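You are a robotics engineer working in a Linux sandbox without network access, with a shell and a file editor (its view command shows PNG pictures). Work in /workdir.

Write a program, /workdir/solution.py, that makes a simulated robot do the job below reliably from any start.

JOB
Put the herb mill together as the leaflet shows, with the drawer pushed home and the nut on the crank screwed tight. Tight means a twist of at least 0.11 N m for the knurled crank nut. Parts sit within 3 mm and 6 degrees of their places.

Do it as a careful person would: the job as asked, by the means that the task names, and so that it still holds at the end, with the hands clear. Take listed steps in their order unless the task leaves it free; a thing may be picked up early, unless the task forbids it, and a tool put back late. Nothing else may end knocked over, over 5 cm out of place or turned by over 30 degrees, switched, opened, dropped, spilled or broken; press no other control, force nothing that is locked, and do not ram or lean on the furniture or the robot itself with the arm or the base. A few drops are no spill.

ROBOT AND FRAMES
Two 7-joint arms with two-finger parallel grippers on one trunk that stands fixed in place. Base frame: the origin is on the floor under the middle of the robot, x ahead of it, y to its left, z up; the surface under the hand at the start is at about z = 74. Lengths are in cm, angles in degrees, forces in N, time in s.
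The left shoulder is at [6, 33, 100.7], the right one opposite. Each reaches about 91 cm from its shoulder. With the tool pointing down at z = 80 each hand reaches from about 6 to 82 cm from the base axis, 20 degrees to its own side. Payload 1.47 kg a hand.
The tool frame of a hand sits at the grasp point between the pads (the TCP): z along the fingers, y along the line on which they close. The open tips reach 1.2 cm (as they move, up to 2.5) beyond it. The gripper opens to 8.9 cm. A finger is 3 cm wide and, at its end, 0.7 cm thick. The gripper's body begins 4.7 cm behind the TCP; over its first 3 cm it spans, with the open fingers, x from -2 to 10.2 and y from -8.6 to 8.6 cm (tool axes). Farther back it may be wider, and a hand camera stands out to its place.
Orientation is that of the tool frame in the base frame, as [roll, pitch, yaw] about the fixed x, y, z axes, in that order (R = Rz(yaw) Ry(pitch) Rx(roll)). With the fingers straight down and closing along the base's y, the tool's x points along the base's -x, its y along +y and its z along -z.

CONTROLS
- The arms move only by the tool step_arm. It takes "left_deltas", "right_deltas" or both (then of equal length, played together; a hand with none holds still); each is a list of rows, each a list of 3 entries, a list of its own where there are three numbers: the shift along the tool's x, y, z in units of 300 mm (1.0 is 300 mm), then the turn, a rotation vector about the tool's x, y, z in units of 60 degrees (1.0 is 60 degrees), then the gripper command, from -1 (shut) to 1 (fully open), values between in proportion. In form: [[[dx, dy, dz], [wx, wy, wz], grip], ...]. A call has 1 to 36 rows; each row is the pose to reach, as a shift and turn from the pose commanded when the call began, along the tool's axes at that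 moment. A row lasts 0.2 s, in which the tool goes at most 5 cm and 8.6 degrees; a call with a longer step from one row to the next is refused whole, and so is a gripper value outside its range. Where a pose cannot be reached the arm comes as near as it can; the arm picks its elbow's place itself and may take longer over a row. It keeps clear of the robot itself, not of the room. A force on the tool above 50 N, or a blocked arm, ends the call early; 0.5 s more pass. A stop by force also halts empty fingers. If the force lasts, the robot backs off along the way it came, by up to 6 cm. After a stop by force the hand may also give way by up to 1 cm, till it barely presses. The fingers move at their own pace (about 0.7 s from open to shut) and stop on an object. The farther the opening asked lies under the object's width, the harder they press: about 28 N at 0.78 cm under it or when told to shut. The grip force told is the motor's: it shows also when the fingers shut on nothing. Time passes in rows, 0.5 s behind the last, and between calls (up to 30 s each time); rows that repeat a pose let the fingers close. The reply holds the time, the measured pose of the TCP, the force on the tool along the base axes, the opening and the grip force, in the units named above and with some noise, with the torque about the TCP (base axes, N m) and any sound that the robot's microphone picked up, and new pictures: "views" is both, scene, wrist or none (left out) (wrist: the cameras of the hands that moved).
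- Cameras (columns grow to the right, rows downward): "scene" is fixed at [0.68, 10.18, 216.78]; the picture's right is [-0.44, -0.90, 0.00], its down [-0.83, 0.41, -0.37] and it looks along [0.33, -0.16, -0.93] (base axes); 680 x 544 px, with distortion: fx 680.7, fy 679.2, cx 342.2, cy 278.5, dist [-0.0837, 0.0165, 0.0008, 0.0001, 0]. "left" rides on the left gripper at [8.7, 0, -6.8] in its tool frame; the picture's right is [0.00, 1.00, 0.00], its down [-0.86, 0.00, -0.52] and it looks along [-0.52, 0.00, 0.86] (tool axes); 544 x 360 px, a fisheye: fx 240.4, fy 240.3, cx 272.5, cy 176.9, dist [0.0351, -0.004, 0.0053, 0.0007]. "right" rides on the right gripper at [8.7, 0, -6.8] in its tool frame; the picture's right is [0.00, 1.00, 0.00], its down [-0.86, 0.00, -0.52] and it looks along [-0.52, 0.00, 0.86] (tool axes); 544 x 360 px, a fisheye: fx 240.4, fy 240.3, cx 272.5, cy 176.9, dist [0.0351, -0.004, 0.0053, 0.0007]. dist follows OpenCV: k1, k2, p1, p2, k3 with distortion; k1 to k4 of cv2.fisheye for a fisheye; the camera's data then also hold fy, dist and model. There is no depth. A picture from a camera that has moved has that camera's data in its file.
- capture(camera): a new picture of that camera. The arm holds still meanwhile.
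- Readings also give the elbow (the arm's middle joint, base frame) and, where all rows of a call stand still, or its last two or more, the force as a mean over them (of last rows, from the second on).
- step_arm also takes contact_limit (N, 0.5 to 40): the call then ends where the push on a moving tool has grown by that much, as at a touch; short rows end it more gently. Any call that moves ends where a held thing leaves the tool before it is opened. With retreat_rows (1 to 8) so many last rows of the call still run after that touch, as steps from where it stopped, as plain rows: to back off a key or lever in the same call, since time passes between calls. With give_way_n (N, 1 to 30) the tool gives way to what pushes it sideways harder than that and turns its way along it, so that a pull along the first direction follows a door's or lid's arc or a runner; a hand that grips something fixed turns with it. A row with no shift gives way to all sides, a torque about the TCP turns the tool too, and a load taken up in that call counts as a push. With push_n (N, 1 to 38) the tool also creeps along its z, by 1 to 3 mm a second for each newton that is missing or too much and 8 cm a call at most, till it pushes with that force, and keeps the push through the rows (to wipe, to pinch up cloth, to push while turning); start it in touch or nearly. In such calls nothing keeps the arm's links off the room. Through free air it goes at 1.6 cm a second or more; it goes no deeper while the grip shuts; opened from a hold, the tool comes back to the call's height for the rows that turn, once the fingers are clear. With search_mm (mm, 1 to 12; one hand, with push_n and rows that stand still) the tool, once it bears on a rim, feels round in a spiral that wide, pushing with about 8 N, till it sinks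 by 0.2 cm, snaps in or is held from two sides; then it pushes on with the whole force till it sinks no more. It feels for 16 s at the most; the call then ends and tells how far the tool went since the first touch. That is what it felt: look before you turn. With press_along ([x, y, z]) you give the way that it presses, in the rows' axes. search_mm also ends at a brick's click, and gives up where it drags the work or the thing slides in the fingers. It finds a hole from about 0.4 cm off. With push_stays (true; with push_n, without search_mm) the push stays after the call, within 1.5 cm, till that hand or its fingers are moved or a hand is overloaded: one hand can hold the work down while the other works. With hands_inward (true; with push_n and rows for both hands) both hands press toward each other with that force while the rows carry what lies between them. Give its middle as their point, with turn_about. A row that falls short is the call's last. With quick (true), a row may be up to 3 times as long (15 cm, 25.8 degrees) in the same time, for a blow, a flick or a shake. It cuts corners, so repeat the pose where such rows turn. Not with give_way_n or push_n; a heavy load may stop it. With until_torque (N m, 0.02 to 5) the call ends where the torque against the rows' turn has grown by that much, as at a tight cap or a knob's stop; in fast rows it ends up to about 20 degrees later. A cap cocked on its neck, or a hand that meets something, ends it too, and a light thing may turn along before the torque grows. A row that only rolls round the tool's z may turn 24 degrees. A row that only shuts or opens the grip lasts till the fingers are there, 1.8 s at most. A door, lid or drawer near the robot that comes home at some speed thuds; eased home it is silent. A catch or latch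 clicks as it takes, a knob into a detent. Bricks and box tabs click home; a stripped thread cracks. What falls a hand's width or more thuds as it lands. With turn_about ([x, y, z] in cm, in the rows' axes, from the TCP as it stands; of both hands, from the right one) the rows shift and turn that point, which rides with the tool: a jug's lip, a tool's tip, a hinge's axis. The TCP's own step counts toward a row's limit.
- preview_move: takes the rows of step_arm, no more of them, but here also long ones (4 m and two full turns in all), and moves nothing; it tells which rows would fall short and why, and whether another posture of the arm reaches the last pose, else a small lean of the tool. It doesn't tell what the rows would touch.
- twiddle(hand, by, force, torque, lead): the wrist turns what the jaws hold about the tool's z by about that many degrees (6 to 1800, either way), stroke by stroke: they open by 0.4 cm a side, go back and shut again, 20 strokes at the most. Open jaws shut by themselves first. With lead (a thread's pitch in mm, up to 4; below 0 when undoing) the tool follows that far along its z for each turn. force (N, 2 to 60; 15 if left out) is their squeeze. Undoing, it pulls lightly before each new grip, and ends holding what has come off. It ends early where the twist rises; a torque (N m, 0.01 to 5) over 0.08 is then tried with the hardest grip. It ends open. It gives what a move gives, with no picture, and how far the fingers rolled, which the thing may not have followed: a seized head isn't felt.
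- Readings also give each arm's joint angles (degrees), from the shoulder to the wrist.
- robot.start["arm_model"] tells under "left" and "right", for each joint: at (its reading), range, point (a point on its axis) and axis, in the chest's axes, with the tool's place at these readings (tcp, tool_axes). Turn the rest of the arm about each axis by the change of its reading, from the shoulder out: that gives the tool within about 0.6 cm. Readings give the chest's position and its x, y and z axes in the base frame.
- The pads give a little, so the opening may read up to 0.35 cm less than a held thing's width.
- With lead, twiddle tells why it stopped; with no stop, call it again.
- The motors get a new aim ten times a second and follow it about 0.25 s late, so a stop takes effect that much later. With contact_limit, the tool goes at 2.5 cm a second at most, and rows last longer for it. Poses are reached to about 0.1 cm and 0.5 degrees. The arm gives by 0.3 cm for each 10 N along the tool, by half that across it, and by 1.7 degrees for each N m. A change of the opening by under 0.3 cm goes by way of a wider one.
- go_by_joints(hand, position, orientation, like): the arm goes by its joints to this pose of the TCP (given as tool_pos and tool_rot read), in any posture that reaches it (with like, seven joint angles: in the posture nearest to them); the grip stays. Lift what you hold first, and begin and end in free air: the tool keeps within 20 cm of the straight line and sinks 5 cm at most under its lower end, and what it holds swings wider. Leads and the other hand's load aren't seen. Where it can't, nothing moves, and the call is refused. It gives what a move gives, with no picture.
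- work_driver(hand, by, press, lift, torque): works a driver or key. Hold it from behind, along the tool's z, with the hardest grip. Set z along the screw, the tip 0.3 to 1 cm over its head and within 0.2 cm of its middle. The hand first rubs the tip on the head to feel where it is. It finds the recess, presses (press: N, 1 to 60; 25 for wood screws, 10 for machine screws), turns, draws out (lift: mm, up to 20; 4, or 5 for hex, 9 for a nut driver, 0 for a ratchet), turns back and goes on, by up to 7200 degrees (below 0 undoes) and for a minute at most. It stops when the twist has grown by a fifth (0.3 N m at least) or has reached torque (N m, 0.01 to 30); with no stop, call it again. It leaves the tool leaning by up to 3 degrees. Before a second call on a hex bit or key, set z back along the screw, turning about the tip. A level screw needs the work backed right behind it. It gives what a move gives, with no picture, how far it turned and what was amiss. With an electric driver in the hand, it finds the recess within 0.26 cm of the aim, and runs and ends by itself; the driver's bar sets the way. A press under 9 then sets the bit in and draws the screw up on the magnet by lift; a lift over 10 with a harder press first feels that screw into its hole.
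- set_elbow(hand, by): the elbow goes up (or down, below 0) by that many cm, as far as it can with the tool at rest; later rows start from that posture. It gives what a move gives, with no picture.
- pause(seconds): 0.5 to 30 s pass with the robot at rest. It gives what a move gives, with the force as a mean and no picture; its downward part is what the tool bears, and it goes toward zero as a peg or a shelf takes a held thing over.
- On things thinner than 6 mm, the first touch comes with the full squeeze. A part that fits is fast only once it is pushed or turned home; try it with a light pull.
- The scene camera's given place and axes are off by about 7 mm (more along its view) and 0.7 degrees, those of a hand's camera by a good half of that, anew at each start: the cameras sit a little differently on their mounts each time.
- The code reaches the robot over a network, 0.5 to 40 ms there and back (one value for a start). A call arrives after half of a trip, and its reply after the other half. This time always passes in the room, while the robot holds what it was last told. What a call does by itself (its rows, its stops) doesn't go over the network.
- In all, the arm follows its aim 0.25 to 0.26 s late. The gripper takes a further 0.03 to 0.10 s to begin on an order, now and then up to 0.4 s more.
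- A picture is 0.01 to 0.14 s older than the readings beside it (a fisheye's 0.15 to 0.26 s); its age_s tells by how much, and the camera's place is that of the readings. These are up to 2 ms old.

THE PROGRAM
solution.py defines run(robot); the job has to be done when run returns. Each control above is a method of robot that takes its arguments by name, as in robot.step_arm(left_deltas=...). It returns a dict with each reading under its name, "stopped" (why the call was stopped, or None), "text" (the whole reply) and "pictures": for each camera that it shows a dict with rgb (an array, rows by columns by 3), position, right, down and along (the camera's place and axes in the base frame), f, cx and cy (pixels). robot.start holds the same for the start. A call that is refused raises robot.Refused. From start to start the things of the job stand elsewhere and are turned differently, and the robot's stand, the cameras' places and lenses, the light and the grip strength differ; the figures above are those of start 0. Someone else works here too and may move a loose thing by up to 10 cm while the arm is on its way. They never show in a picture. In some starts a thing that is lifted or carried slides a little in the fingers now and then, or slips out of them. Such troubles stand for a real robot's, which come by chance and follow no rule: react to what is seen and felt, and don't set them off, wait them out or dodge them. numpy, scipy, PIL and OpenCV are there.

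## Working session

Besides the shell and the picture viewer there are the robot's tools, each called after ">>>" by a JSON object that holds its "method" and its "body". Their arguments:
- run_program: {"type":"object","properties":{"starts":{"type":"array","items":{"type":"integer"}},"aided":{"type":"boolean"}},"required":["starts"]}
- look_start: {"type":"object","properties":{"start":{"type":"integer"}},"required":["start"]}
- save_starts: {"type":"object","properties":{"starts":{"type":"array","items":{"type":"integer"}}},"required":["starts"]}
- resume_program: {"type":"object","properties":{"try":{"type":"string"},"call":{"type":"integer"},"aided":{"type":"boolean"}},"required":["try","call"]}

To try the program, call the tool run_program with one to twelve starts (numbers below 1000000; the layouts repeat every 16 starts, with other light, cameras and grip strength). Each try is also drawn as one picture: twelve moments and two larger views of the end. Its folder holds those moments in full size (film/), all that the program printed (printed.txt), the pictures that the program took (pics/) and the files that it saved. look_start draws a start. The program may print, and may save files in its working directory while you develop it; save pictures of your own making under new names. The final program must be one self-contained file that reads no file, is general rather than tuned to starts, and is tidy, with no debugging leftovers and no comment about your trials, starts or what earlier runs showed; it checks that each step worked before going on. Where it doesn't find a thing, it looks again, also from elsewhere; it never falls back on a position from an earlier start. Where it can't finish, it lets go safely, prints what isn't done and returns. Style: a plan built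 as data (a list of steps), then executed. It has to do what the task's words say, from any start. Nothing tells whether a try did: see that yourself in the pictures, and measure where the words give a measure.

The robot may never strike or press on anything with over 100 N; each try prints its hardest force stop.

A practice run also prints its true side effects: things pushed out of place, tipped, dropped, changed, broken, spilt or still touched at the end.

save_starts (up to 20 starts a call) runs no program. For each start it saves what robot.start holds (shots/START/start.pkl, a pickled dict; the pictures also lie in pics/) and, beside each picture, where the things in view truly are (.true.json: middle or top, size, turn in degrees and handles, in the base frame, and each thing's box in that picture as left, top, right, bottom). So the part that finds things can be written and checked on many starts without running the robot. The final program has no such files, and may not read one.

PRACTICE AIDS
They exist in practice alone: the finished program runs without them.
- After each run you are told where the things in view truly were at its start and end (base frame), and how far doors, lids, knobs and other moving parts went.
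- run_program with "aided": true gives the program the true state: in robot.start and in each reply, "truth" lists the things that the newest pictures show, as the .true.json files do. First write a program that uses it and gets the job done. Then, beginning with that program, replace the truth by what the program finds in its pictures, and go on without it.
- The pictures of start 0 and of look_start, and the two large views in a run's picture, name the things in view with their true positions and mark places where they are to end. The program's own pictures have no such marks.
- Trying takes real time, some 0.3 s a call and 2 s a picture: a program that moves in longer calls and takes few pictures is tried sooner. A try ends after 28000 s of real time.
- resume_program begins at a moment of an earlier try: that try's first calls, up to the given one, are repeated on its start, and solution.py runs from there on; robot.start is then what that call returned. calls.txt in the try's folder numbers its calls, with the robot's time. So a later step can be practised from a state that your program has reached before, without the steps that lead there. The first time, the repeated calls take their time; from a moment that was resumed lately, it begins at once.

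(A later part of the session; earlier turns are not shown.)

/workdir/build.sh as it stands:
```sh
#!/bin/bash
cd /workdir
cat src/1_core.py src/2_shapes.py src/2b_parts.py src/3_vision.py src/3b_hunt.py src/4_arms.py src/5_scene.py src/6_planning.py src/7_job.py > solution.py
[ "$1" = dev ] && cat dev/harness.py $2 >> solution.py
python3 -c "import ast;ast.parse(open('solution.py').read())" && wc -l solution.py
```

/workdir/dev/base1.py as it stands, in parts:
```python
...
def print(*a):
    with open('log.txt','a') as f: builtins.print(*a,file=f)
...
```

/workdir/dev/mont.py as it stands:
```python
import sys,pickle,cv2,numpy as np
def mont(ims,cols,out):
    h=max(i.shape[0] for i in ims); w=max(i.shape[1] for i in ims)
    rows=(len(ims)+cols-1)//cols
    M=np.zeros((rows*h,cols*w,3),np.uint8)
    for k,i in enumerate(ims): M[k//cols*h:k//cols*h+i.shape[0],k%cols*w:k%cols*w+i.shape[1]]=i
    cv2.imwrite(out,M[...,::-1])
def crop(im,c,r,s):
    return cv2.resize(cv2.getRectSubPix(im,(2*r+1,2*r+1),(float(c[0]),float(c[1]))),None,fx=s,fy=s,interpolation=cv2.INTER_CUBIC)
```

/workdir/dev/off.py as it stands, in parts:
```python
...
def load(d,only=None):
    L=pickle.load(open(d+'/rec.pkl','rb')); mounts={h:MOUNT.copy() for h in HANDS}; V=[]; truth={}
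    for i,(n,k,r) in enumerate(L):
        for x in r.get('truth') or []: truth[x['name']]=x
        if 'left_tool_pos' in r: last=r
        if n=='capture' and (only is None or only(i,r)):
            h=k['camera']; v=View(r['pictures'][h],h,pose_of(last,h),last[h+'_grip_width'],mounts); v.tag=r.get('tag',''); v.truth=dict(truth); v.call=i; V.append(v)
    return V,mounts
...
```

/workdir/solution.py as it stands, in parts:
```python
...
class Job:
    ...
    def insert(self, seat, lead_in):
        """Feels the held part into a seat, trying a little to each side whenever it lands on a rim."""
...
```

```bash
cd /workdir && cat dev/harness.py dev/lq.sh dev/sub.py; sed -n 1,229p src/3_vision.py
```

```text
# ======== DEV HARNESS
import pickle as _pk, time as _tm, builtins as _bi, traceback as _tb, sys as _sys
np.set_printoptions(precision=2, suppress=True, linewidth=200)
def _ctx():
    f = _sys._getframe(); n = []
    while f:
        if hasattr(Job, f.f_code.co_name) and f.f_code.co_name not in ('__init__', 'travel', 'bring'): n.append(f.f_code.co_name)
        f = f.f_back
    return '/'.join(n[::-1][-3:])
class Rec:
    def __init__(s, r):
        s.r = r; s.Refused = r.Refused; s.start = r.start; s.log = [('start', {}, r.start)]; s.truth = {}; s.t = 0; s.t0 = _tm.time(); s.note(r.start); s.meas = []
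    def note(s, rep):
        for x in rep.get('truth') or []: s.truth[x['name']] = x
        s.t = rep.get('time', s.t)
    def __getattr__(s, n):
        def f(**k):
            rep = getattr(s.r, n)(**k); s.note(rep); rep['tag'] = _ctx(); s.log.append((n, k, rep))
            if n != 'capture':
                extra = [l.split('; the commanded')[0][:150] for l in rep['text'].split('\n') if not l.startswith(('left_', 'right_', 'chest', 'time', 'pictures')) and 'so far' not in l and 'joints allow' not in l and l.strip()]
                o = {a: b for a, b in k.items() if 'deltas' not in a and a not in ('position', 'orientation', 'like')}
                hs = [h for h in HANDS if h + '_deltas' in k or k.get('hand') == h]
                if o or extra or any(norm(rep[h + '_ft_force']) > 4 for h in HANDS):
                    print('     ', n[:4], rep['tag'], o, *[f"{h[0]} {np.array(rep[h + '_tool_pos'])} F{rep[h + '_ft_force']} w{rep[h + '_grip_width']}" for h in hs], extra)
            return rep
        return f
    def save(s):
        _pk.dump(s.log, open('rec.pkl', 'wb')); _pk.dump(s.meas, open('meas.pkl', 'wb'))
REC = None
def print(*a):
    with open('log.txt', 'a') as f: _bi.print(f"[{REC.t:4.0f} #{len(REC.log)-1}]", *a, file=f)
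    if len(a) == 1: _bi.print(f"[{REC.t:.0f}]", *a)
TRUE = {BODY: 'herb mill body', DRAWER: 'powder drawer', RING: 'ring burr', SPINDLE: 'burr spindle', HOPPER: 'brass hopper', COVER: 'hopper cover', CRANK: 'mill crank', NUT: 'knurled crank nut'}
PERIOD = {BODY: 360, DRAWER: 360, RING: 180, SPINDLE: 90, HOPPER: 1e-3, COVER: 1e-3, CRANK: 360, NUT: 1e-3}
def true_pose(name):
    t = REC.truth.get(TRUE[name])
    if t is None: return None
    return standing(*t['centre'][:2], t['yaw'], t['foot_top_z'][0]) @ shift(x=-3.7 * (name == CRANK))
def _err(name, pose):
    T = true_pose(name)
    if T is None or pose is None: return ''
    return f"err {np.r_[origin(pose) - origin(T), wrap(yaw_of(pose) - yaw_of(T), PERIOD[name])]} truetilt {REC.truth[TRUE[name]]['tilt']}"
def _spy(cls, name, after=None, before=None):
    f = getattr(cls, name)
    def g(*a, **k):
        if before: before(*a, **k)
        r = f(*a, **k)
        if after: after(r, *a, **k)
        return r
    setattr(cls, name, g)
def _measure(r, s, name, views, pose, slack, *a, **k):
    who = _sys._getframe(2).f_code.co_name
    if who in ('find_part', '<lambda>', 'match'): return
    REC.meas.append((len(REC.log) - 1, who, name, pose, slack, r, dict(s.poses), dict(s.seated), dict(views[0].mounts), s.stand))
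    print('   measure', who, name, f'{r[1]:.2f}', origin(r[0]), f'yaw {yaw_of(r[0]):.1f} tilt {tilt_of(r[0]):.1f} moved', origin(r[0]) - origin(pose), _err(name, r[0]))
_spy(Scene, 'measure', _measure)
def _found(tag, name, r):
    print('   ' + tag, name, f'{r[0]:.2f}', f'{place(r[1], SHAPES[name].middle)} tilt {tilt_of(r[1]):.0f}', _err(name, r[1]) if tilt_of(r[1]) < 20 else REC.truth.get(TRUE[name]) and [REC.truth[TRUE[name]][k] for k in ('centre', 'tilt')])
_spy(Scene, 'find_part', lambda r, s, name, *a: r[1] is not None and _found('found', name, r))
def _scr(r, s, name, views, point=None, radius=0):
    for h in r[:2]: _found(f'HUNT {len(views)}v r{radius} score {h[0]:.2f}', name, h[1:])
    REC.meas.append((len(REC.log) - 1, 'hunt', name, point, radius, r, dict(s.poses), dict(s.seated), dict(views[0].mounts), s.stand, len(views)))
_spy(Scene, 'hunt', _scr)
_spy(Scene, 'suspects', lambda r, s, name, v: print('   SUSPECTS', name, np.array(r).round().tolist(), s.fallen.get(name), REC.truth.get(TRUE[name], {}).get('centre')))
def _dump(s, *a):
    _pk.dump((s.scene.__dict__, dict(s.mounts)), open(f'scene{len(REC.log) - 1}.pkl', 'wb'))
_spy(Job, 'recover', None, _dump)
_spy(Job, 'study_body', lambda r, s, *a: print('   body', origin(s.scene.pose(BODY)), round(yaw_of(s.scene.pose(BODY)), 1), _err(BODY, s.scene.pose(BODY))))
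_spy(Job, 'pick', lambda r, s, name, goals, fitting: print('  PICK', name, fitting, r and f'{s.held.hand} lean {tilt_of(turn(x=180) @ s.held.tool):.0f} twist {twist(s.held.hand, s.arms.aim[s.held.hand]):.0f} w {s.arms.width(s.held.hand)} goal {origin(s.held.goal)} {s.arms.reading[s.held.hand + "_joint angles"]}', _err(name, s.arms.pose(s.held.hand) @ inverse(s.held.tool)) if r else ''))
_spy(Job, 'insert', lambda r, s, seat, *a, **k: print('  INSERTED', s.held.name, origin(inverse(seat) @ s.arms.pose(s.held.hand) @ inverse(s.held.tool))))
_spy(Job, 'draw_body', None, lambda s, site, hand, *a: print('  DRAW', hand, origin(s.scene.pose(BODY)), '->', origin(site)))
for _n in ('survey', 'recover', 'slide_drawer_in', 'push_drawer_home', 'mount', 'start_nut', 'tighten_nut', 'turn_crank', 'inspect', 'set_aside'):
    _spy(Job, _n, None, lambda s, *a, _n=_n: print(' STEP', _n, a[0] if a else '', f'real {_tm.time() - REC.t0:.0f}'))
_spy(Job, 'put_down', None, lambda s: print('  PUT', s.held.name, origin(s.held.goal), round(tilt_of(s.held.goal))))
PLAN = [Step(p.task, getattr(Job, p.skill.__name__), p.arguments) for p in PLAN]
_run = run
def run(robot):
    global REC
    REC = Rec(robot)
    try: _run(REC)
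    except Exception: print(_tb.format_exc()); raise
    finally: print('end', ''); REC.save()
#!/bin/bash
# lq.sh run t0 t1 [level]
python3 /workdir/dev/lg.py $1 $2 $3 ${4:-1} | grep -v " found \|STEP survey\|STEP recover\|go_b \|genexpr\|set_e" | sed 's/\] *[0-9#]* *\] /] /; s/ err \[/ e[/; s/ goal \[[^]]*\] \[[^]]*\]//' | cut -c1-${W:-150}
def sub(f,a,b,n=1):
    f='/workdir/'+f
    s=open(f).read(); assert s.count(a)>=1,(f,a); assert n==0 or s.count(a)==n,(f,a,s.count(a)); open(f,'w').write(s.replace(a,b))

def cut(f,a,b,new):
    f='/workdir/'+f; s=open(f).read(); assert s.count(a)==1,(a,s.count(a)); i=s.index(a); j=s.index(b,i+1) if b else len(s); open(f,'w').write(s[:i]+new+s[j:])


# --------------------------------------------------------------------------------------- vision

MOUNT = np.array([[0, -0.8558, -0.5173, 8.68], [1, 0, 0, 0], [0, -0.5173, 0.8558, -6.76], [0, 0, 0, 1]])
IMAGE_CIRCLE, LAST_ROW = 262, 322


class View:
    """A picture from a hand camera. mounts holds the cameras' poses on the tools, as calibrated."""

    def __init__(self, picture, hand, tool, width, mounts):
        self.lens, self.hand, self.tool, self.width, self.mounts = picture, hand, tool, width, mounts
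        self.image = cv2.GaussianBlur(picture["rgb"].astype(np.float32), (0, 0), 0.6)
        rows, columns = np.indices(self.image.shape[:2])
        self.framed = (np.hypot(columns - picture["cx"], rows - picture["cy"]) < IMAGE_CIRCLE)
        self.framed &= (rows > 4) & (rows < LAST_ROW)
        self.framed[:, [0, -1]] = False
        self.fingers = [place(tool, block.corners()) for block in finger_blocks(width)]

    @property
    def eye(self):
        return self.tool @ self.mounts[self.hand]

    def project(self, points):
        x, y, z = np.moveaxis(place(inverse(self.eye), points), -1, 0)
        radius = np.maximum(np.hypot(x, y), 1e-9)
        off_axis = np.minimum(np.arctan2(radius, z), 1.5)
        scale = off_axis * np.polyval([*self.lens["dist"][::-1], 1], off_axis ** 2) / radius
        return np.stack([self.lens["f"] * scale * x + self.lens["cx"],
                         self.lens["fy"] * scale * y + self.lens["cy"]], axis=-1)

    def pixels_of(self, points):
        """The rows and columns of points, kept within the picture."""
        height, width = self.framed.shape
        columns, rows = np.moveaxis(self.project(points).round().astype(int), -1, 0)
        return np.clip(rows, 0, height - 1), np.clip(columns, 0, width - 1)

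    def covered_by(self, clouds):
        """The pixels taken up by convex things, each given as points."""
        mask = np.zeros(self.framed.shape, np.uint8)
        for points in clouds:
            hull = cv2.convexHull(self.project(points).round().astype(np.int32))
            cv2.fillConvexPoly(mask, hull, 1)
            cv2.polylines(mask, [hull], True, 1, 5)
        return mask > 0

    def shows(self, points):
        """Which points lie in the picture and are not behind the fingers."""
        pixels = self.pixels_of(points)
        beside = np.abs(place(inverse(self.tool), points)[:, 1]) > self.width / 2 - 0.05
        return self.framed[pixels] & ~(beside & self.covered_by(self.fingers)[pixels])

    def colours(self, pixels):
        pixels = pixels.astype(np.float32)
        return cv2.remap(self.image, pixels[..., 0], pixels[..., 1], cv2.INTER_CUBIC)

    def seek_edges(self, pixels, normals, reach):
        """Looks across each expected edge for a real one: how far off it is and how clear, 0 to 1."""
        steps = np.arange(-reach - 1, reach + 1.01, 0.5)
        line = pixels[:, None] + normals[:, None] * steps[:, None]
        along = normals[:, None, ::-1] * [1, -1]
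        profile = sum(self.colours(line + k * along) for k in (-1, 0, 1)) / 3
        slope = norm(profile[:, 2:] - profile[:, :-2]) / (profile.mean(axis=(1, 2))[:, None] + 25)
        before, middle, after = slope[:, :-2], slope[:, 1:-1], slope[:, 2:]
        steps = steps[2:-2]
        merit = np.minimum(middle, 0.25) ** 0.7 * np.exp(-0.5 * (steps / (0.6 * reach)) ** 2)
        merit *= (middle > before) & (middle >= after)
        best = np.arange(len(pixels)), merit.argmax(axis=1)
        bend = np.minimum(before[best] - 2 * middle[best] + after[best], -1e-6)
        clarity = np.clip((middle[best] - 0.03) / 0.1, 0, 1) * (merit[best] > 0)
        return (steps[best[1]] + 0.25 * (before[best] - after[best]) / bend) * (clarity > 0), clarity

    def match(self, shape, pose, reach, covers=()):
        """The shape's visible edge points, with how each one's picture moves across its edge."""
        eye = origin(self.eye)
        local, along = shape.edges(place(inverse(pose), eye))
        points, along = place(pose, local), along @ pose[:3, :3].T
        seen = self.shows(points)
        for other, at in [(shape, pose), *covers]:
            seen[seen] = ~other.hides(place(inverse(at), points[seen]), place(inverse(at), eye))
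        points, along = points[seen], along[seen]
        pixels = self.project(points)
        moves = np.stack([self.project(points + 0.01 * axis) - pixels for axis in np.eye(3)], axis=1) / 0.01
        tangents = np.einsum("ni,nij->nj", along, moves)
        kept = norm(tangents) > 0.3 * self.lens["f"] / norm(points - eye)
        if not kept.any():
            return np.zeros((0, 3)), np.zeros((0, 3)), np.zeros(0), np.zeros(0)
        normals = tangents[kept, ::-1] * [-1, 1] / norm(tangents[kept])[:, None]
        gradients = np.einsum("nij,nj->ni", moves[kept], normals)
        return (points[kept], gradients, *self.seek_edges(pixels[kept], normals, reach))


def nudged(pose, change):
    return pose @ shift(*change[:3]) @ turn(*change[3:])


def fit(views, shape, pose, slack, reaches=(5, 3, 2, 2), covers=(), pivot=None, mount_slack=None):
    """Moves a shape until its edges lie on those in the views.

    slack is the doubt about the pose: three shifts and three turns about the pivot. With mount_slack
    the cameras' mounts are corrected too. Returns the pose and the share of its edges that were found.
    """
    def effect(points, gradients, frame):
        turning = np.radians(np.cross(points - origin(frame), gradients))
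        return np.c_[gradients @ frame[:3, :3], turning @ frame[:3, :3]]

    pivot = shift(*origin(pose)) if pivot is None else pivot
    offset, mounts = inverse(pivot) @ pose, views[0].mounts
    first_mounts = dict(mounts)
    doubts = np.r_[slack, mount_slack, mount_slack] if mount_slack else np.array(slack)
    stiffness, state, support = 0.3 / np.maximum(doubts, 1e-4) ** 2, np.zeros(len(doubts)), 0.0
    for reach in reaches:
        rows, gaps, clarities = [], [], []
        for view in views:
            points, gradients, gap, clarity = view.match(shape, pose, reach, covers)
            row = effect(points, gradients, nudged(pivot, state[:6]))
            if mount_slack:
                row = np.hstack([row] + [-effect(points, gradients, view.eye) * (view.hand == h) for h in HANDS])
            rows.append(row), gaps.append(gap), clarities.append(clarity)
        rows, gaps, clarities = np.vstack(rows), np.concatenate(gaps), np.concatenate(clarities)
        if len(gaps) < 6:
            return pose, 0.0
        change = np.zeros(len(state))
        for _ in range(8):
            weights = clarities ** 2 / (1 + ((gaps - rows @ change) / (0.2 * reach)) ** 2)
            change = np.linalg.solve(rows.T @ (rows * weights[:, None]) + np.diag(stiffness),
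                                     rows.T @ (weights * gaps) - stiffness * state)
        state += change
        pose = nudged(pivot, state[:6]) @ offset
        if mount_slack:
            mounts.update({h: nudged(first_mounts[h], c) for h, c in zip(HANDS, state[6:].reshape(2, 6))})
        support = np.mean(clarities * np.exp(-0.5 * ((gaps - rows @ change) / 0.8) ** 2))
    return pose, support


CELL, CORNER, GRID = 0.25, np.array([16.0, -72.0]), (352, 592)
CELLS = np.dstack([*(CORNER[:, None, None] + CELL * np.indices(GRID)), np.full(GRID, TABLE)])
LEVEL, DIRECTIONS, BORDER = 0.4, 8, 96


def cells_of(points):
    """Row and column in the maps of the table."""
    cells = np.round((np.asarray(points)[..., :2] - CORNER) / CELL).astype(int)
    return tuple(np.moveaxis(np.clip(cells, 0, np.array(GRID) - 1), -1, 0))


def disc(radius):
    size = 2 * int(round(radius / CELL)) + 1
    return cv2.getStructuringElement(cv2.MORPH_ELLIPSE, (size, size))


def edge_field(colours, faint):
    """The cosine and sine of twice the direction of the edge at each pixel, scaled by its clarity."""
    light = np.log(colours + 25)
    dx, dy = (cv2.Sobel(light, cv2.CV_32F, *order, scale=1 / 8) for order in ((1, 0), (0, 1)))
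    xx, xy, yy = (cv2.transform(a * b, np.ones((1, 3))) for a, b in ((dx, dx), (dx, dy), (dy, dy)))
    return np.array([yy - xx, -2 * xy]) / (xx + yy + faint ** 2)


class Overview:
    """Several views laid over each other on level planes, in which things are sought by their edges."""

    def __init__(self, views, solid=()):
        self.views, self.levels, self.directed = views, {}, {}
        self.masks = [np.float32(view.framed & ~view.covered_by([*view.fingers, *solid])) for view in views]

    def flattened(self, z):
        """Each view's colours on the plane at a height, with a weight for how well it sees there."""
        rows, columns = np.indices((GRID[0] // 8, GRID[1] // 8)) * 8 + 3.5
        points = np.stack([CORNER[0] + CELL * rows, CORNER[1] + CELL * columns, np.full_like(rows, z)], axis=-1)
        for view, mask in zip(self.views, self.masks):
            sight = origin(view.eye) - points
            coarse = np.dstack([view.project(points), (sight[..., 2] / norm(sight)) ** 3]).astype(np.float32)
            x, y, weight = cv2.split(cv2.resize(coarse, GRID[::-1]))
            yield (cv2.remap(view.image, x, y, cv2.INTER_LINEAR, borderMode=cv2.BORDER_REPLICATE),
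                   weight * cv2.remap(mask, x, y, cv2.INTER_NEAREST))

    def edge_map(self, level, direction):
        """How clearly an edge runs in one direction on one level; edges across it count against it."""
        if level not in self.levels:
            total, weights = 0, 0.3
            for colours, weight in self.flattened(TABLE + level * LEVEL):
                total, weights = total + weight * edge_field(colours, 0.08), weights + weight
            self.levels[level] = total / weights
        if (level, direction) not in self.directed:
            cosine, sine, _ = towards(360 * direction / DIRECTIONS).tolist()
            chart = sine * self.levels[level][1] - cosine * self.levels[level][0]
            self.directed[level, direction] = np.pad(chart, BORDER)
        return self.directed[level, direction]

    def outline_terms(self, shape, pose):
        """The maps and offsets that score a shape's level edges, as seen from above."""
        eye = place(inverse(pose), origin(pose) + 200 * UP)
        points, along = shape.edges(eye)
        kept = (np.abs(along @ pose[2, :3]) < 0.4) & ~shape.hides(points, eye)
        points, along = place(pose, points[kept]), along[kept] @ pose[:3, :3].T
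        every = len(points) // 120 + 1
        return [(self.edge_map(round((point[2] - TABLE) / LEVEL), round(heading(way) * DIRECTIONS / 180) % DIRECTIONS),
                 point[:2]) for point, way in zip(points[::every], along[::every])]

    def search(self, poses, terms, allowed, count):
        """Slides each pose over the table and returns the best few places as (score, pose)."""
        best, which = np.full(GRID, -1, np.float32), np.zeros(GRID, int)
        for index, pose in enumerate(poses):
            score, summands = np.zeros(GRID, np.float32), terms(pose)
            for chart, offset in summands:
                row, column = BORDER + np.round(offset / CELL).astype(int)
                score += chart[row:row + GRID[0], column:column + GRID[1]]
            score /= len(summands)
            which[score > best] = index
            np.maximum(best, score, out=best)
        best[~allowed] = -1
        peaks = np.argwhere((best == cv2.dilate(best, np.ones((13, 13)))) & (best > 0.05))
        peaks = sorted(map(tuple, peaks), key=lambda cell: -best[cell])[:count]
        return [(best[cell], shift(*CORNER + CELL * np.array(cell)) @ poses[which[cell]]) for cell in peaks]

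    def search_shape(self, shape, poses, allowed, count):
        return self.search(poses, lambda pose: self.outline_terms(shape, pose), allowed, count)

    def foreign(self):
        """How much each spot differs in hue from the table top, from 0 to 1."""
        colours, weights = map(np.array, zip(*self.flattened(TABLE)))
        hues = (colours[..., 0] - colours[..., 2]) / (colours.sum(axis=-1) + 10)
        for hand in {view.hand for view in self.views}:
            own = [view.hand == hand for view in self.views]
            hues[own] /= np.percentile(hues[own][weights[own] > 0.4], 75)
        differences = np.clip(3 * np.abs(hues - 1) - 1.2, 0, 1)
        return ((weights * differences).sum(axis=0) + 0.02) / (weights.sum(axis=0) + 0.02)
```

```bash
cd /workdir && cat dev/x_square.py dev/slips.py | head -70; sed -n 1,105p src/1_core.py; cat dev/all.sh; sed -n 1,60p dev/fake.py
```

```text
_seats = Job.crank_seats
def _wrong(self):
    if not hasattr(self, 'spoilt'):
        yaw = REC.truth[TRUE[BODY]]['yaw']
        self.spoilt = 36 if yaw > -30 else -15 if yaw > -65 else 45
        self.scene.seat(SPINDLE, self.scene.pose(SPINDLE) @ turn(z=self.spoilt)); print(f'belief off by {self.spoilt}')
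    return _seats(self)
Job.crank_seats = _wrong
from off import *
for d in sorted(glob.glob(f'/workdir/runs/{sys.argv[1]}*')):
    L=pickle.load(open(d+'/rec.pkl','rb')); print(d[-12:]); last=L[0][2]; t0={}; truth={}
    for i,(n,k,r) in enumerate(L):
        if 'left_tool_pos' not in r: continue
        for h in HANDS:
            f,w=r[h+'_gripper_force'],r[h+'_grip_width']
            if f>10 and w>.4 and h not in t0: t0[h]=(r['time'],np.array(r[h+'_tool_pos']),w,f,i)
            elif h in t0 and not(f>10 and w>.4):
                a=t0.pop(h)
                lost=w<.4 or 'left the tool' in str(r['stopped'])
                if r['time']-a[0]>3 or lost: print(f"  #{a[4]}-{i} {h[0]} w{a[2]} f{a[3]} held {r['time']-a[0]:.1f}s from {a[1]} to {np.array(r[h+'_tool_pos'])} {r.get('tag')}",'LOST '+str(r['stopped'])+' rows '+str(len(k.get(h+'_deltas',[])))+str([l for l in r['text'].split(chr(10)) if 'heard' in l or 'stopped in' in l])[:70] if lost else '')
"""Puts the herb mill together with two arms and their hand cameras.

Lengths are in cm, angles in degrees and forces in N. A pose is a 4 x 4 matrix in the base frame.
The job is the list PLAN at the end of this file; run() executes it step by step.
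"""
from contextlib import suppress
from dataclasses import dataclass, replace
from functools import lru_cache
from itertools import product

import cv2
import numpy as np
from scipy.spatial.transform import Rotation

TABLE = 74.0
HANDS = ("left", "right")
SIDE = {"left": 1, "right": -1}
OTHER = {"left": "right", "right": "left"}
UP = np.array([0.0, 0.0, 1.0])


class Setback(Exception):
    """A step did not work out. The plan looks at the table again and repeats the step."""


# ---------------------------------------------------------------------------------------- poses

def shift(x=0.0, y=0.0, z=0.0):
    pose = np.eye(4)
    pose[:3, 3] = x, y, z
    return pose


def turn(x=0.0, y=0.0, z=0.0):
    """The pose that turns by a rotation vector."""
    pose = np.eye(4)
    pose[:3, :3] = cv2.Rodrigues(np.radians(np.array([x, y, z], float)))[0]
    return pose


def turn_of(pose):
    return np.degrees(cv2.Rodrigues(np.ascontiguousarray(pose[:3, :3]))[0].ravel())


def inverse(pose):
    back = np.eye(4)
    back[:3, :3] = pose[:3, :3].T
    back[:3, 3] = -pose[:3, 3] @ pose[:3, :3]
    return back


def place(pose, points):
    return np.asarray(points, float) @ pose[:3, :3].T + pose[:3, 3]


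def origin(pose):
    return pose[:3, 3]


def norm(vectors):
    return np.linalg.norm(vectors, axis=-1)


def wrap(angle, period=360):
    return (angle + period / 2) % period - period / 2


def heading(vector):
    return np.degrees(np.arctan2(vector[1], vector[0]))


def towards(angle):
    return np.array([np.cos(np.radians(angle)), np.sin(np.radians(angle)), 0.0])


def angle_between(a, b):
    return np.degrees(np.arccos(np.clip(a @ b, -1, 1)))


def standing(x, y, yaw=0.0, z=TABLE):
    return shift(x, y, z) @ turn(z=yaw)


def yaw_of(pose):
    return heading(pose[:3, 0])


def tilt_of(pose):
    return angle_between(pose[:3, 2], UP)


def pointing(yaw=0.0, lean=(0.0, 0.0, 0.0)):
    """A tool that points down with its camera towards yaw, then leans by a level rotation vector."""
    return turn(*lean) @ turn(z=yaw) @ turn(x=180)


def leaning(angle, bearing):
    """The lean that swings the fingers of such a tool towards a bearing."""
    return angle * towards(bearing - 90)


def yaw_and_lean(tool):
    axis = np.cross(-UP, tool[:3, 2])
    lean = axis / max(norm(axis), 1e-9) * angle_between(tool[:3, 2], -UP)
    return yaw_of(turn(*-lean) @ tool), lean
#!/bin/bash
cd /workdir/dev
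A="${2:-range(16)}"
(OMP_NUM_THREADS=1 python3 fake.py "list($A)[0::2]" "${1:-[0]}" > /tmp/f0.txt 2>&1 & OMP_NUM_THREADS=1 python3 fake.py "list($A)[1::2]" "${1:-[0]}" > /tmp/f1.txt 2>&1; wait); cat /tmp/f0.txt /tmp/f1.txt | grep -v "HANDS 1 in tighten\|: test$\|elbow y\|slipped out of the fingers$" | sed 's/slide_drawer_in/sdi/g; s/bring\///g; s/\/travel//g' | cut -c1-300
"""kinematic stand-in: vision replaced by truth"""
from off import *
import off, copy, traceback
from scipy.spatial.transform import Rotation as Rot
from ik import ARM
SC={}
for k in (0,1): SC.update(pickle.load(open(f'/tmp/scenes{k}.pkl','rb')))
SC={int(d.split('start')[1])%16:v for d,v in SC.items()}
cal=pickle.load(open('/tmp/cal.pkl','rb'))
LENS=dict(f=240.4,fy=240.3,cx=272.5,cy=176.9,dist=[0.0351,-0.004,0.0053,0.0007])
class Refused(Exception): pass
DROP=float(os.environ.get('DROP',0)); TUMBLE=float(os.environ.get('TUMBLE',.5))
class Fake:
    Refused=Refused
    def __init__(s,lay,seed=0,verbose=False):
        s.D,s.T=SC[lay]; s.rng=np.random.default_rng(seed+100*lay); s.verbose=verbose
        s.P={n:p.copy() for n,p in s.D['poses'].items()}; s.P[BODY]=true_pose(BODY,s.T)
        if is_flat(s.P[RING]): s.P[RING]=true_pose(RING,s.T)
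        st=pickle.load(open(f'/workdir/shots/{lay}/start.pkl','rb'))
        s.tool={h:pose_of(st,h) for h in HANDS}; s.aim=dict(s.tool); s.w={h:8.9 for h in HANDS}; s.hold={}; s.t=0; s.calls=0; s.pics=0; s.notes=[]; s.turned=0; s.on=set(); s.drops=0; s.shoved=None; s.fall=1e9; s.minsep=99
        s.q={h:ARM[h].ik(np.array(st[h+'_joint angles']),s.tool[h]) for h in HANDS}; s.ey=(0,''); s.qmax=np.zeros(7); s.gos=0; s.side=(0,'')
        if seed: s.displace()
        s.start=s.reply(None)
    def displace(s):
        n=s.rng.choice([DRAWER,RING,HOPPER,COVER,CRANK,NUT,BODY])
        S=Scene(); S.__dict__.update(s.D); S.poses=s.P
        for _ in range(200):
            p=shift(*s.rng.uniform(3,10)*towards(s.rng.uniform(0,360)))@s.P[n]@turn(z=s.rng.uniform(-25,25)); pts=place(p,SHAPES[n].points); g=S.ground[cells_of(pts)]
            if g.max()==g.min()<75 and (S.heights(0.5,[n])[cells_of(pts)]<75).all() if setattr(S,'complete',True) is None else 0:
                if S.table[cells_of(pts)].all() and (n!=BODY or g.max()==74): s.P[n]=standing(*origin(p)[:2],yaw_of(p),g.max()); s.note(f'displaced {n}',False); return
    def context(s):
        tag=sys._getframe(); names=[]
        while tag: names.append(tag.f_code.co_name); tag=tag.f_back
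        return names
    def scene(s):
        S=Scene(); S.__dict__.update(s.D); S.poses=s.P; S.seated={}; S.complete=True; return S
    def settle(s,n):
        p=s.P[n]
        if norm((origin(p)-origin(s.P[BODY]))[:2])<(8 if n==DRAWER else 1) or tilt_of(p)<1:
            if tilt_of(p)<1: s.P[n]=standing(*origin(p)[:2],yaw_of(p),p[2,3])
            return
        mid=place(p,SHAPES[n].middle); att=min([np.eye(4),*PARTS[n].fallen],key=lambda a:abs(tilt_of(a)-tilt_of(p))+(0 if n not in (CRANK,DRAWER) else angle_between(a[2,:3],p[2,:3])))
        yaw=min(range(0,360,2),key=lambda y:angle_between((turn(z=y)@att)[:3,2],p[:3,2])+(0 if n not in (CRANK,DRAWER) and tilt_of(att)>1 else angle_between((turn(z=y)@att)[:3,0],p[:3,0])))
        s.P[n]=lying(n,att,*mid[:2],yaw,s.D['ground'][cells_of(mid)])
        if tilt_of(att)<.1: s.P[n]=standing(*origin(s.P[n])[:2],yaw_of(s.P[n]),s.D['ground'][cells_of(mid)])
        s.note(f'settled {n} from tilt {tilt_of(p):.0f} to {tilt_of(s.P[n]):.0f}')
    def drop(s,n):
        s.drops+=1; S=s.scene(); H=S.heights(0.0,[n]); mid=place(s.P[n],SHAPES[n].middle)
        A=PARTS[n].fallen*(n!=DRAWER); att=np.eye(4) if n!=SPINDLE and (not A or s.rng.random()>TUMBLE) else A[s.rng.integers(len(A))]
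        for k in range(999):
            xy=mid[:2]+s.rng.normal(size=2)*(1.5+k*.05); p=lying(n,att,*xy,s.rng.uniform(0,360)); pts=place(p,SHAPES[n].points); g=H[cells_of(pts)]
            if g.max()==g.min()<75 and S.table[cells_of(pts)].all():
                s.P[n]=shift(z=g.max()-74)@p
                if tilt_of(att)<.1: s.P[n]=standing(*origin(p)[:2],yaw_of(p),g.max())
                s.note(f'dropped {n} at {origin(s.P[n]).round()} tilt {tilt_of(att):.0f}'); return
    def note(s,m,bad=True):
        if m not in s.notes[-3:]: s.notes.append(m)
        if s.verbose: print(f'[{s.t:.0f}]',m)
    def reply(s,stopped,text=''):
        r=dict(time=s.t,stopped=stopped,text=text)
```

```bash
cd /workdir && cat > dev/x_rep.py <<'E'

PLAN = PLAN[:5] + PLAN[-1:]
ATTEMPTS = 3
E
./build.sh dev dev/x_rep.py; cat dev/off.py
```

```text
2271 solution.py
import pickle,glob,sys,time,json,os
sys.path.insert(0,'/workdir/dev')
_src=''.join(open(f).read() for f in sorted(glob.glob('/workdir/src/[1-9]*.py')))
exec(compile(_src,'/tmp/all.py','exec')); open('/tmp/all.py','w').write(_src)
from mont import mont
np.set_printoptions(precision=2, suppress=True, linewidth=200)
TRUE = {BODY: 'herb mill body', DRAWER: 'powder drawer', RING: 'ring burr', SPINDLE: 'burr spindle', HOPPER: 'brass hopper', COVER: 'hopper cover', CRANK: 'mill crank', NUT: 'knurled crank nut'}
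PERIOD={BODY:360,DRAWER:360,RING:180,SPINDLE:90,HOPPER:1e-3,COVER:1e-3,CRANK:360,NUT:1e-3}
def true_pose(name,truth):
    t = truth.get(TRUE.get(name,name))
    if t is None: return None
    return standing(*t['centre'][:2], t['yaw'], t['foot_top_z'][0]) @ shift(x=-3.7 * (name == CRANK))
def pose_of(r,hand):
    a,b,c=r[hand+'_tool_rot']; return shift(*r[hand+'_tool_pos'])@turn(z=c)@turn(y=b)@turn(x=a)
def load(d,only=None):
    L=pickle.load(open(d+'/rec.pkl','rb')); mounts={h:MOUNT.copy() for h in HANDS}; V=[]; truth={}
    for i,(n,k,r) in enumerate(L):
        for x in r.get('truth') or []: truth[x['name']]=x
        if 'left_tool_pos' in r: last=r
        if n=='capture' and (only is None or only(i,r)):
            h=k['camera']; v=View(r['pictures'][h],h,pose_of(last,h),last[h+'_grip_width'],mounts); v.tag=r.get('tag',''); v.truth=dict(truth); v.call=i; V.append(v)
    return V,mounts
def err(name,pose,truth):
    T=true_pose(name,truth); return np.r_[origin(pose)-origin(T),wrap(yaw_of(pose)-yaw_of(T),PERIOD[name]),tilt_of(pose)-truth[TRUE[name]]['tilt']]
def overlay(v,items,size=400,covers=(),full=False,gamma=.7):
    U=[];C=[]
    for shape,pose in items:
        p,g,gap,cl=v.match(shape,pose,2,covers); U.append(v.project(p)); C.append(cl*np.exp(-.5*(gap/.8)**2))
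    u=np.vstack(U); c=np.concatenate(C); rgb=v.lens['rgb']
    if full or not len(u): im=cv2.resize(rgb,None,fx=size/544,fy=size/544,interpolation=cv2.INTER_CUBIC); q=(u+.5)*size/544-.5
    else:
        lo,hi=u.min(0),u.max(0); ctr=np.round((lo+hi)/2); r=int((hi-lo).max()/2+8); k=size/(2*r+1)
        im=cv2.resize(cv2.getRectSubPix(rgb,(2*r+1,2*r+1),tuple(map(float,ctr))),(size,size),interpolation=cv2.INTER_CUBIC); q=(u-ctr+r+.5)*k-.5
    im=(255*(im/255.)**gamma).astype(np.uint8)
    for a,w in zip(q,c): cv2.circle(im,(int(round(a[0]*8)),int(round(a[1]*8))),9,(int(255*(1-w)),int(255*w),0),-1,cv2.LINE_AA,3)
    return im
COL=sorted(glob.glob('/workdir/runs/01[34]_start*'))
```

>>> {"method": "run_program", "body": {"starts": [197], "aided": true}}

```text
start 197: the program ran to its end; ended at 247 s after 112 calls; force stops 1, the hardest at 50 N; side effects: none; picture: runs/030_start197/film.png
truly, at the start (base frame, cm): herb mill body middle [61.2, 15.0, 78.8], turned -101.0 degrees; powder drawer middle [69.6, 51.0, 77.0], turned -93.0 degrees; ring burr middle [74.4, 8.9, 75.1], turned 103.0 degrees; burr spindle middle [73.3, 35.3, 81.4], turned -93.0 degrees; brass hopper middle [68.4, -15.1, 77.6], turned -77.0 degrees; hopper cover middle [71.9, 0.5, 75.2], turned -5.0 degrees; mill crank middle [44.1, -0.6, 75.9], turned -5.0 degrees; knurled crank nut middle [71.1, -29.3, 75.7], turned -85.0 degrees; burr board middle [69.3, 43.5, 75.5], turned -93.0 degrees; crank board middle [63.2, -18.6, 74.5], turned -87.0 degrees
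truly, at the end (base frame, cm): herb mill body middle [52.3, 10.4, 78.8], turned -100.0 degrees; powder drawer middle [39.5, 12.7, 76.2], turned -101.0 degrees; ring burr middle [74.4, 8.9, 75.1], turned 103.0 degrees; burr spindle middle [73.3, 35.3, 81.4], turned -93.0 degrees; brass hopper middle [68.4, -15.1, 77.6], turned -77.0 degrees; hopper cover middle [71.9, 0.5, 75.2], turned -5.0 degrees; mill crank middle [36.5, 2.8, 75.9], turned 25.0 degrees; knurled crank nut middle [71.1, -29.3, 75.7], turned -85.0 degrees; burr board middle [69.3, 43.5, 75.5], turned -93.0 degrees; crank board middle [63.2, -18.6, 74.5], turned -87.0 degrees
[152] slide the drawer into the body: a move ended early: stopped in row 23 (left hand): the force on the tool passed its limit at 50 N (the readings are from after the stop); the commanded pose is now the measured one
[156] slide the drawer into the body: the drawer slipped out of the fingers
[242] slide the drawer into the body: the crank slipped out of the fingers
[242] Not done: slide the drawer into the body; push the drawer home; seat the ring burr in the notches; set the spindle through the ring
```

```bash
cd /workdir && cp solution_batch029.py.bak solution.py && grep -v "found\|measure <genexpr>" runs/030_start197/log.txt | cut -c1-260 | tail -50; ls runs/030_start197 runs/030_start197/film; cat > /tmp/r.py <<'E'
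import sys; sys.path.insert(0,'/workdir/dev')
from off import *
L=pickle.load(open('/workdir/runs/'+sys.argv[1]+'/rec.pkl','rb'))
for i in range(int(sys.argv[2]),int(sys.argv[3])):
    n,k,r=L[i]
    if 'left_tool_pos' in r:
        print(i,n,r['tag'],r['time'],len(k.get('left_deltas',[])),r['left_tool_pos'],r['left_tool_rot'],r['left_ft_force'],r['left_ft_torque'],r['left_grip_width'],r['stopped'])
    else:
        print(i,n,[(x['name'],x['centre'],x['tilt'],x['yaw']) for x in r.get('truth') or [] if sys.argv[4] in x['name']])
E
python /tmp/r.py 030_start197 57 74 drawer
```

```text
[   0 #0]  STEP survey  real 0
[   8 #2]       go_b survey/park {'hand': 'left'} l [ 55.96  44.05 103.06] F[0.3, 0.4, 0.0] w8.86 []
[  16 #4]       go_b survey/park {'hand': 'right'} r [ 55.99 -44.04 102.99] F[0.6, 0.2, 0.3] w8.89 []
[  34 #18]       go_b look_around/look/park {'hand': 'right'} r [ 56.05 -44.02 103.01] F[0.1, -0.9, -0.1] w8.89 []
[  74 #34]    body [61.22 14.99 74.  ] -101.0 err [ 0.02 -0.01  0.    0.03] truetilt 0
[  74 #34]  STEP slide_drawer_in  real 110
[  74 #34]   DRAW left [61.22 14.99 74.  ] -> [52. 10. 74.]
[  86 #36]    measure check_body body 0.67 [61.16 14.94 74.  ] yaw -101.0 tilt 0.0 moved [-0.07 -0.05 -0.  ] err [-0.04 -0.06  0.   -0.05] truetilt 0
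[  90 #38]       step make_room/draw_body/descend {'contact_limit': 4} l [66.84 18.87 83.61] F[0.4, -0.7, 1.2] w5.98 []
[  96 #39]       step slide_drawer_in/make_room/draw_body {} l [56.92 13.64 84.36] F[16.9, 12.4, 11.8] w6.26 []
[  97 #40]       step slide_drawer_in/make_room/draw_body {} l [57.43 13.79 83.63] F[0.9, 1.3, 0.7] w5.91 ['stopped in row 3 (left hand): the held thing left the tool']
[ 127 #55]    measure study_body body 0.74 [52.31 10.38 74.  ] yaw -100.3 tilt 0.0 moved [ 0.31  0.38 -0.  ] err [ 0.01 -0.02 -0.   -0.3 ] truetilt 0
[ 127 #55]    body [52.31 10.38 74.  ] -100.3 err [ 0.01 -0.02 -0.   -0.3 ] truetilt 0
[ 134 #57]       go_b glance/look/park {'hand': 'right'} r [ 55.98 -43.98 103.02] F[-0.6, -0.4, -0.1] w8.89 []
[ 137 #59]    measure update drawer 0.67 [69.49 51.02 74.8 ] yaw -93.5 tilt 0.0 moved [-0.02 -0.05 -0.  ] err [-0.11  0.02 -0.   -0.45] truetilt 0
[ 140 #61]    measure update drawer 0.67 [69.55 50.99 74.8 ] yaw -93.5 tilt 0.0 moved [ 0.06 -0.03 -0.  ] err [-0.05 -0.01 -0.   -0.54] truetilt 0
[ 143 #63]       step slide_drawer_in/fetch/pick {'contact_limit': 5} l [68.23 51.05 78.58] F[-0.2, -0.1, 0.4] w7.97 []
[ 146 #66]   PICK drawer True left lean 0 twist -20 w 5.61 goal [50.06 10.79 76.2 ] [-21.1, 47.2, 6.9, 78.8, -6.1, 54.5, -16.4] err [-0.08  0.02 -0.01 -0.5 ] truetilt 0
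[ 152 #67]       step slide_drawer_in/present {} l [38.24 12.9  79.87] F[-0.1, 0.1, 0.4] w5.61 ['stopped in row 23 (left hand): the force on the tool passed its limit at 50 N (the readings are from after the stop)']
[ 152 #67] slide the drawer into the body: a move ended early: stopped in row 23 (left hand): the force on the tool passed its limit at 50 N (the readings are from after the stop); the commanded pose is now the measured one
[ 152 #67]  STEP recover  real 201
[ 152 #67]   PUT drawer [ 38.24 -13.49  74.  ] 0
[ 156 #69] slide the drawer into the body: the drawer slipped out of the fingers
[ 156 #69]  STEP recover  real 206
[ 156 #69]  STEP survey  real 206
[ 176 #82]    SUSPECTS drawer [[36.0, 14.0, 76.0], [63.0, 76.0, 76.0], [86.0, 76.0, 76.0]] [ 38.29 -13.51  78.32] [39.5, 12.7, 76.2]
[ 186 #84]       go_b look_around/look/park {'hand': 'right'} r [ 55.95 -44.02 103.05] F[0.0, 0.3, -0.1] w8.89 []
[ 198 #90]    HUNT 3v r10 score 0.58 drawer 0.72 [39.45 12.68 76.2 ] tilt 0 err [-0.07 -0.01 -0.    0.69] truetilt 0
[ 198 #90]    HUNT 3v r10 score 0.33 drawer 0.49 [38.75 12.82 76.2 ] tilt 0 err [-0.76  0.12  0.    0.6 ] truetilt 0
[ 213 #96]    HUNT 6v r5 score 0.60 drawer 0.71 [39.47 12.7  76.2 ] tilt 0 err [-0.05  0.01 -0.    0.48] truetilt 0
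[ 213 #96]    HUNT 6v r5 score 0.60 drawer 0.71 [39.47 12.7  76.2 ] tilt 0 err [-0.05  0.   -0.    0.48] truetilt 0
[ 213 #96]  STEP slide_drawer_in  real 289
[ 220 #98]    measure update crank 0.78 [33.06  2.58 74.  ] yaw 17.4 tilt 0.0 moved [ 0.06  0.05 -0.  ] err [-0.   -0.04  0.    0.38] truetilt 0
[ 220 #98]  STEP set_aside crank real 296
[ 227 #100]       go_b set_aside/pick/park {'hand': 'left'} l [ 55.96  43.98 103.02] F[0.3, 0.7, -0.5] w8.89 []
[ 232 #102]    measure update crank 0.82 [33.09  2.59 74.  ] yaw 17.5 tilt 0.0 moved [ 0.03  0.01 -0.  ] err [ 0.03 -0.03  0.    0.5 ] truetilt 0
[ 235 #104]       step make_room/set_aside/pick {'contact_limit': 5} r [32.85  2.51 76.45] F[-0.1, 0.4, -0.5] w4.72 []
[ 240 #109]   PICK crank False right lean 0 twist -35 w 2.18 goal [ 33.02 -15.62  74.  ] [23.2, 19.3, 28.5, 132.7, -17.4, 31.8, 47.7] err [ 0.12 -0.    0.06  0.5 ] truetilt 0
[ 240 #109]   PUT crank [ 33.02 -15.62  74.  ] 0
[ 242 #110]       step make_room/set_aside/put_down {} r [33.36 -8.11 78.92] F[0.3, -0.5, -0.5] w0.0 ['stopped in row 8 (right hand): the held thing left the tool']
[ 242 #111] slide the drawer into the body: the crank slipped out of the fingers
[ 242 #111] Not done: slide the drawer into the body; push the drawer home; seat the ring burr in the notches; set the spindle through the ring
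[ 247 #112] end 
runs/030_start197:
calls.txt
film
film.png
log.txt
meas.pkl
pics
printed.txt
rec.pkl
scene67.pkl
scene69.pkl
solution.py

runs/030_start197/film:
00_0s.png
01_14s.png
02_33s.png
03_50s.png
04_71s.png
05_96s.png
06_119s.png
07_134s.png
08_163s.png
09_184s.png
10_225s.png
11_247s.png
57 go_by_joints glance/look/park 134.4 0 [56.02, 43.86, 103.21] [179.8, -0.1, -0.1] [0.8, 0.1, 0.5] [0.01, -0.01, -0.01] 8.85 None
58 step_arm fetch/glance/look 137.2 11 [66.14, 49.9, 91.63] [179.9, -30.1, 15.9] [0.4, -0.4, 0.4] [-0.02, 0.02, 0.01] 8.85 None
59 capture [('powder drawer', [69.6, 51.0, 77.0], 0, -93.0)]
60 step_arm slide_drawer_in/fetch/pick 140.3 11 [68.29, 50.94, 83.59] [179.9, 0.0, -3.5] [-0.9, -0.5, -0.1] [0.03, 0.03, -0.04] 7.97 None
61 capture [('powder drawer', [69.6, 51.0, 77.0], 0, -93.0)]
62 step_arm slide_drawer_in/fetch/pick 141.2 1 [68.31, 50.96, 82.52] [179.9, 0.1, -3.5] [-0.5, 0.2, -1.0] [-0.01, 0.0, 0.04] 7.97 None
63 step_arm slide_drawer_in/fetch/pick 143.4 8 [68.23, 51.05, 78.58] [179.9, 0.0, -3.5] [-0.2, -0.1, 0.4] [-0.02, 0.0, 0.03] 7.97 None
64 step_arm slide_drawer_in/fetch/pick 144.1 1 [68.23, 51.03, 78.6] [179.9, 0.0, -3.5] [-0.4, 0.0, -0.6] [-0.04, 0.01, -0.02] 7.97 None
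65 step_arm slide_drawer_in/fetch/pick 144.8 1 [68.32, 51.06, 78.47] [179.9, 0.0, -3.5] [0.3, 0.6, 0.4] [0.02, 0.02, 0.04] 7.97 None
66 step_arm slide_drawer_in/fetch/pick 146.5 1 [68.32, 51.1, 78.46] [179.9, 0.0, -3.5] [0.1, -0.5, 0.7] [0.02, -0.1, 0.02] 5.61 None
67 step_arm slide_drawer_in/present 152.0 23 [38.24, 12.9, 79.87] [179.7, 0.1, -10.5] [-0.1, 0.1, 0.4] [0.02, -0.01, 0.01] 5.61 stopped in row 23 (left hand): the force on the tool passed its limit at 50 N (the readings are from after the stop); the commanded pose is now the measured one
68 step_arm recover/unload/put_down 155.7 15 [37.68, -12.46, 79.79] [-179.8, 0.2, -60.0] [-0.1, 0.1, -0.2] [0.01, -0.03, 0.0] 0.0 None
69 step_arm unload/put_down/check_hold 156.5 1 [37.67, -12.46, 79.79] [-179.8, 0.2, -60.0] [0.2, 0.5, 0.6] [-0.01, 0.01, 0.0] 0.0 None
70 step_arm recover/survey/park 162.8 29 [55.75, 44.18, 103.05] [179.9, -0.3, -0.2] [-0.9, 0.2, -0.3] [-0.02, -0.01, 0.01] 0.0 None
71 step_arm recover/survey/tour 166.0 10 [43.9, 41.96, 100.78] [-180.0, -31.0, 0.1] [0.5, 0.0, -0.9] [0.0, -0.03, -0.01] 8.89 None
72 capture [('powder drawer', [39.5, 12.7, 76.2], 0, -101.0)]
73 capture [('powder drawer', [39.5, 12.7, 76.2], 0, -101.0)]
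```

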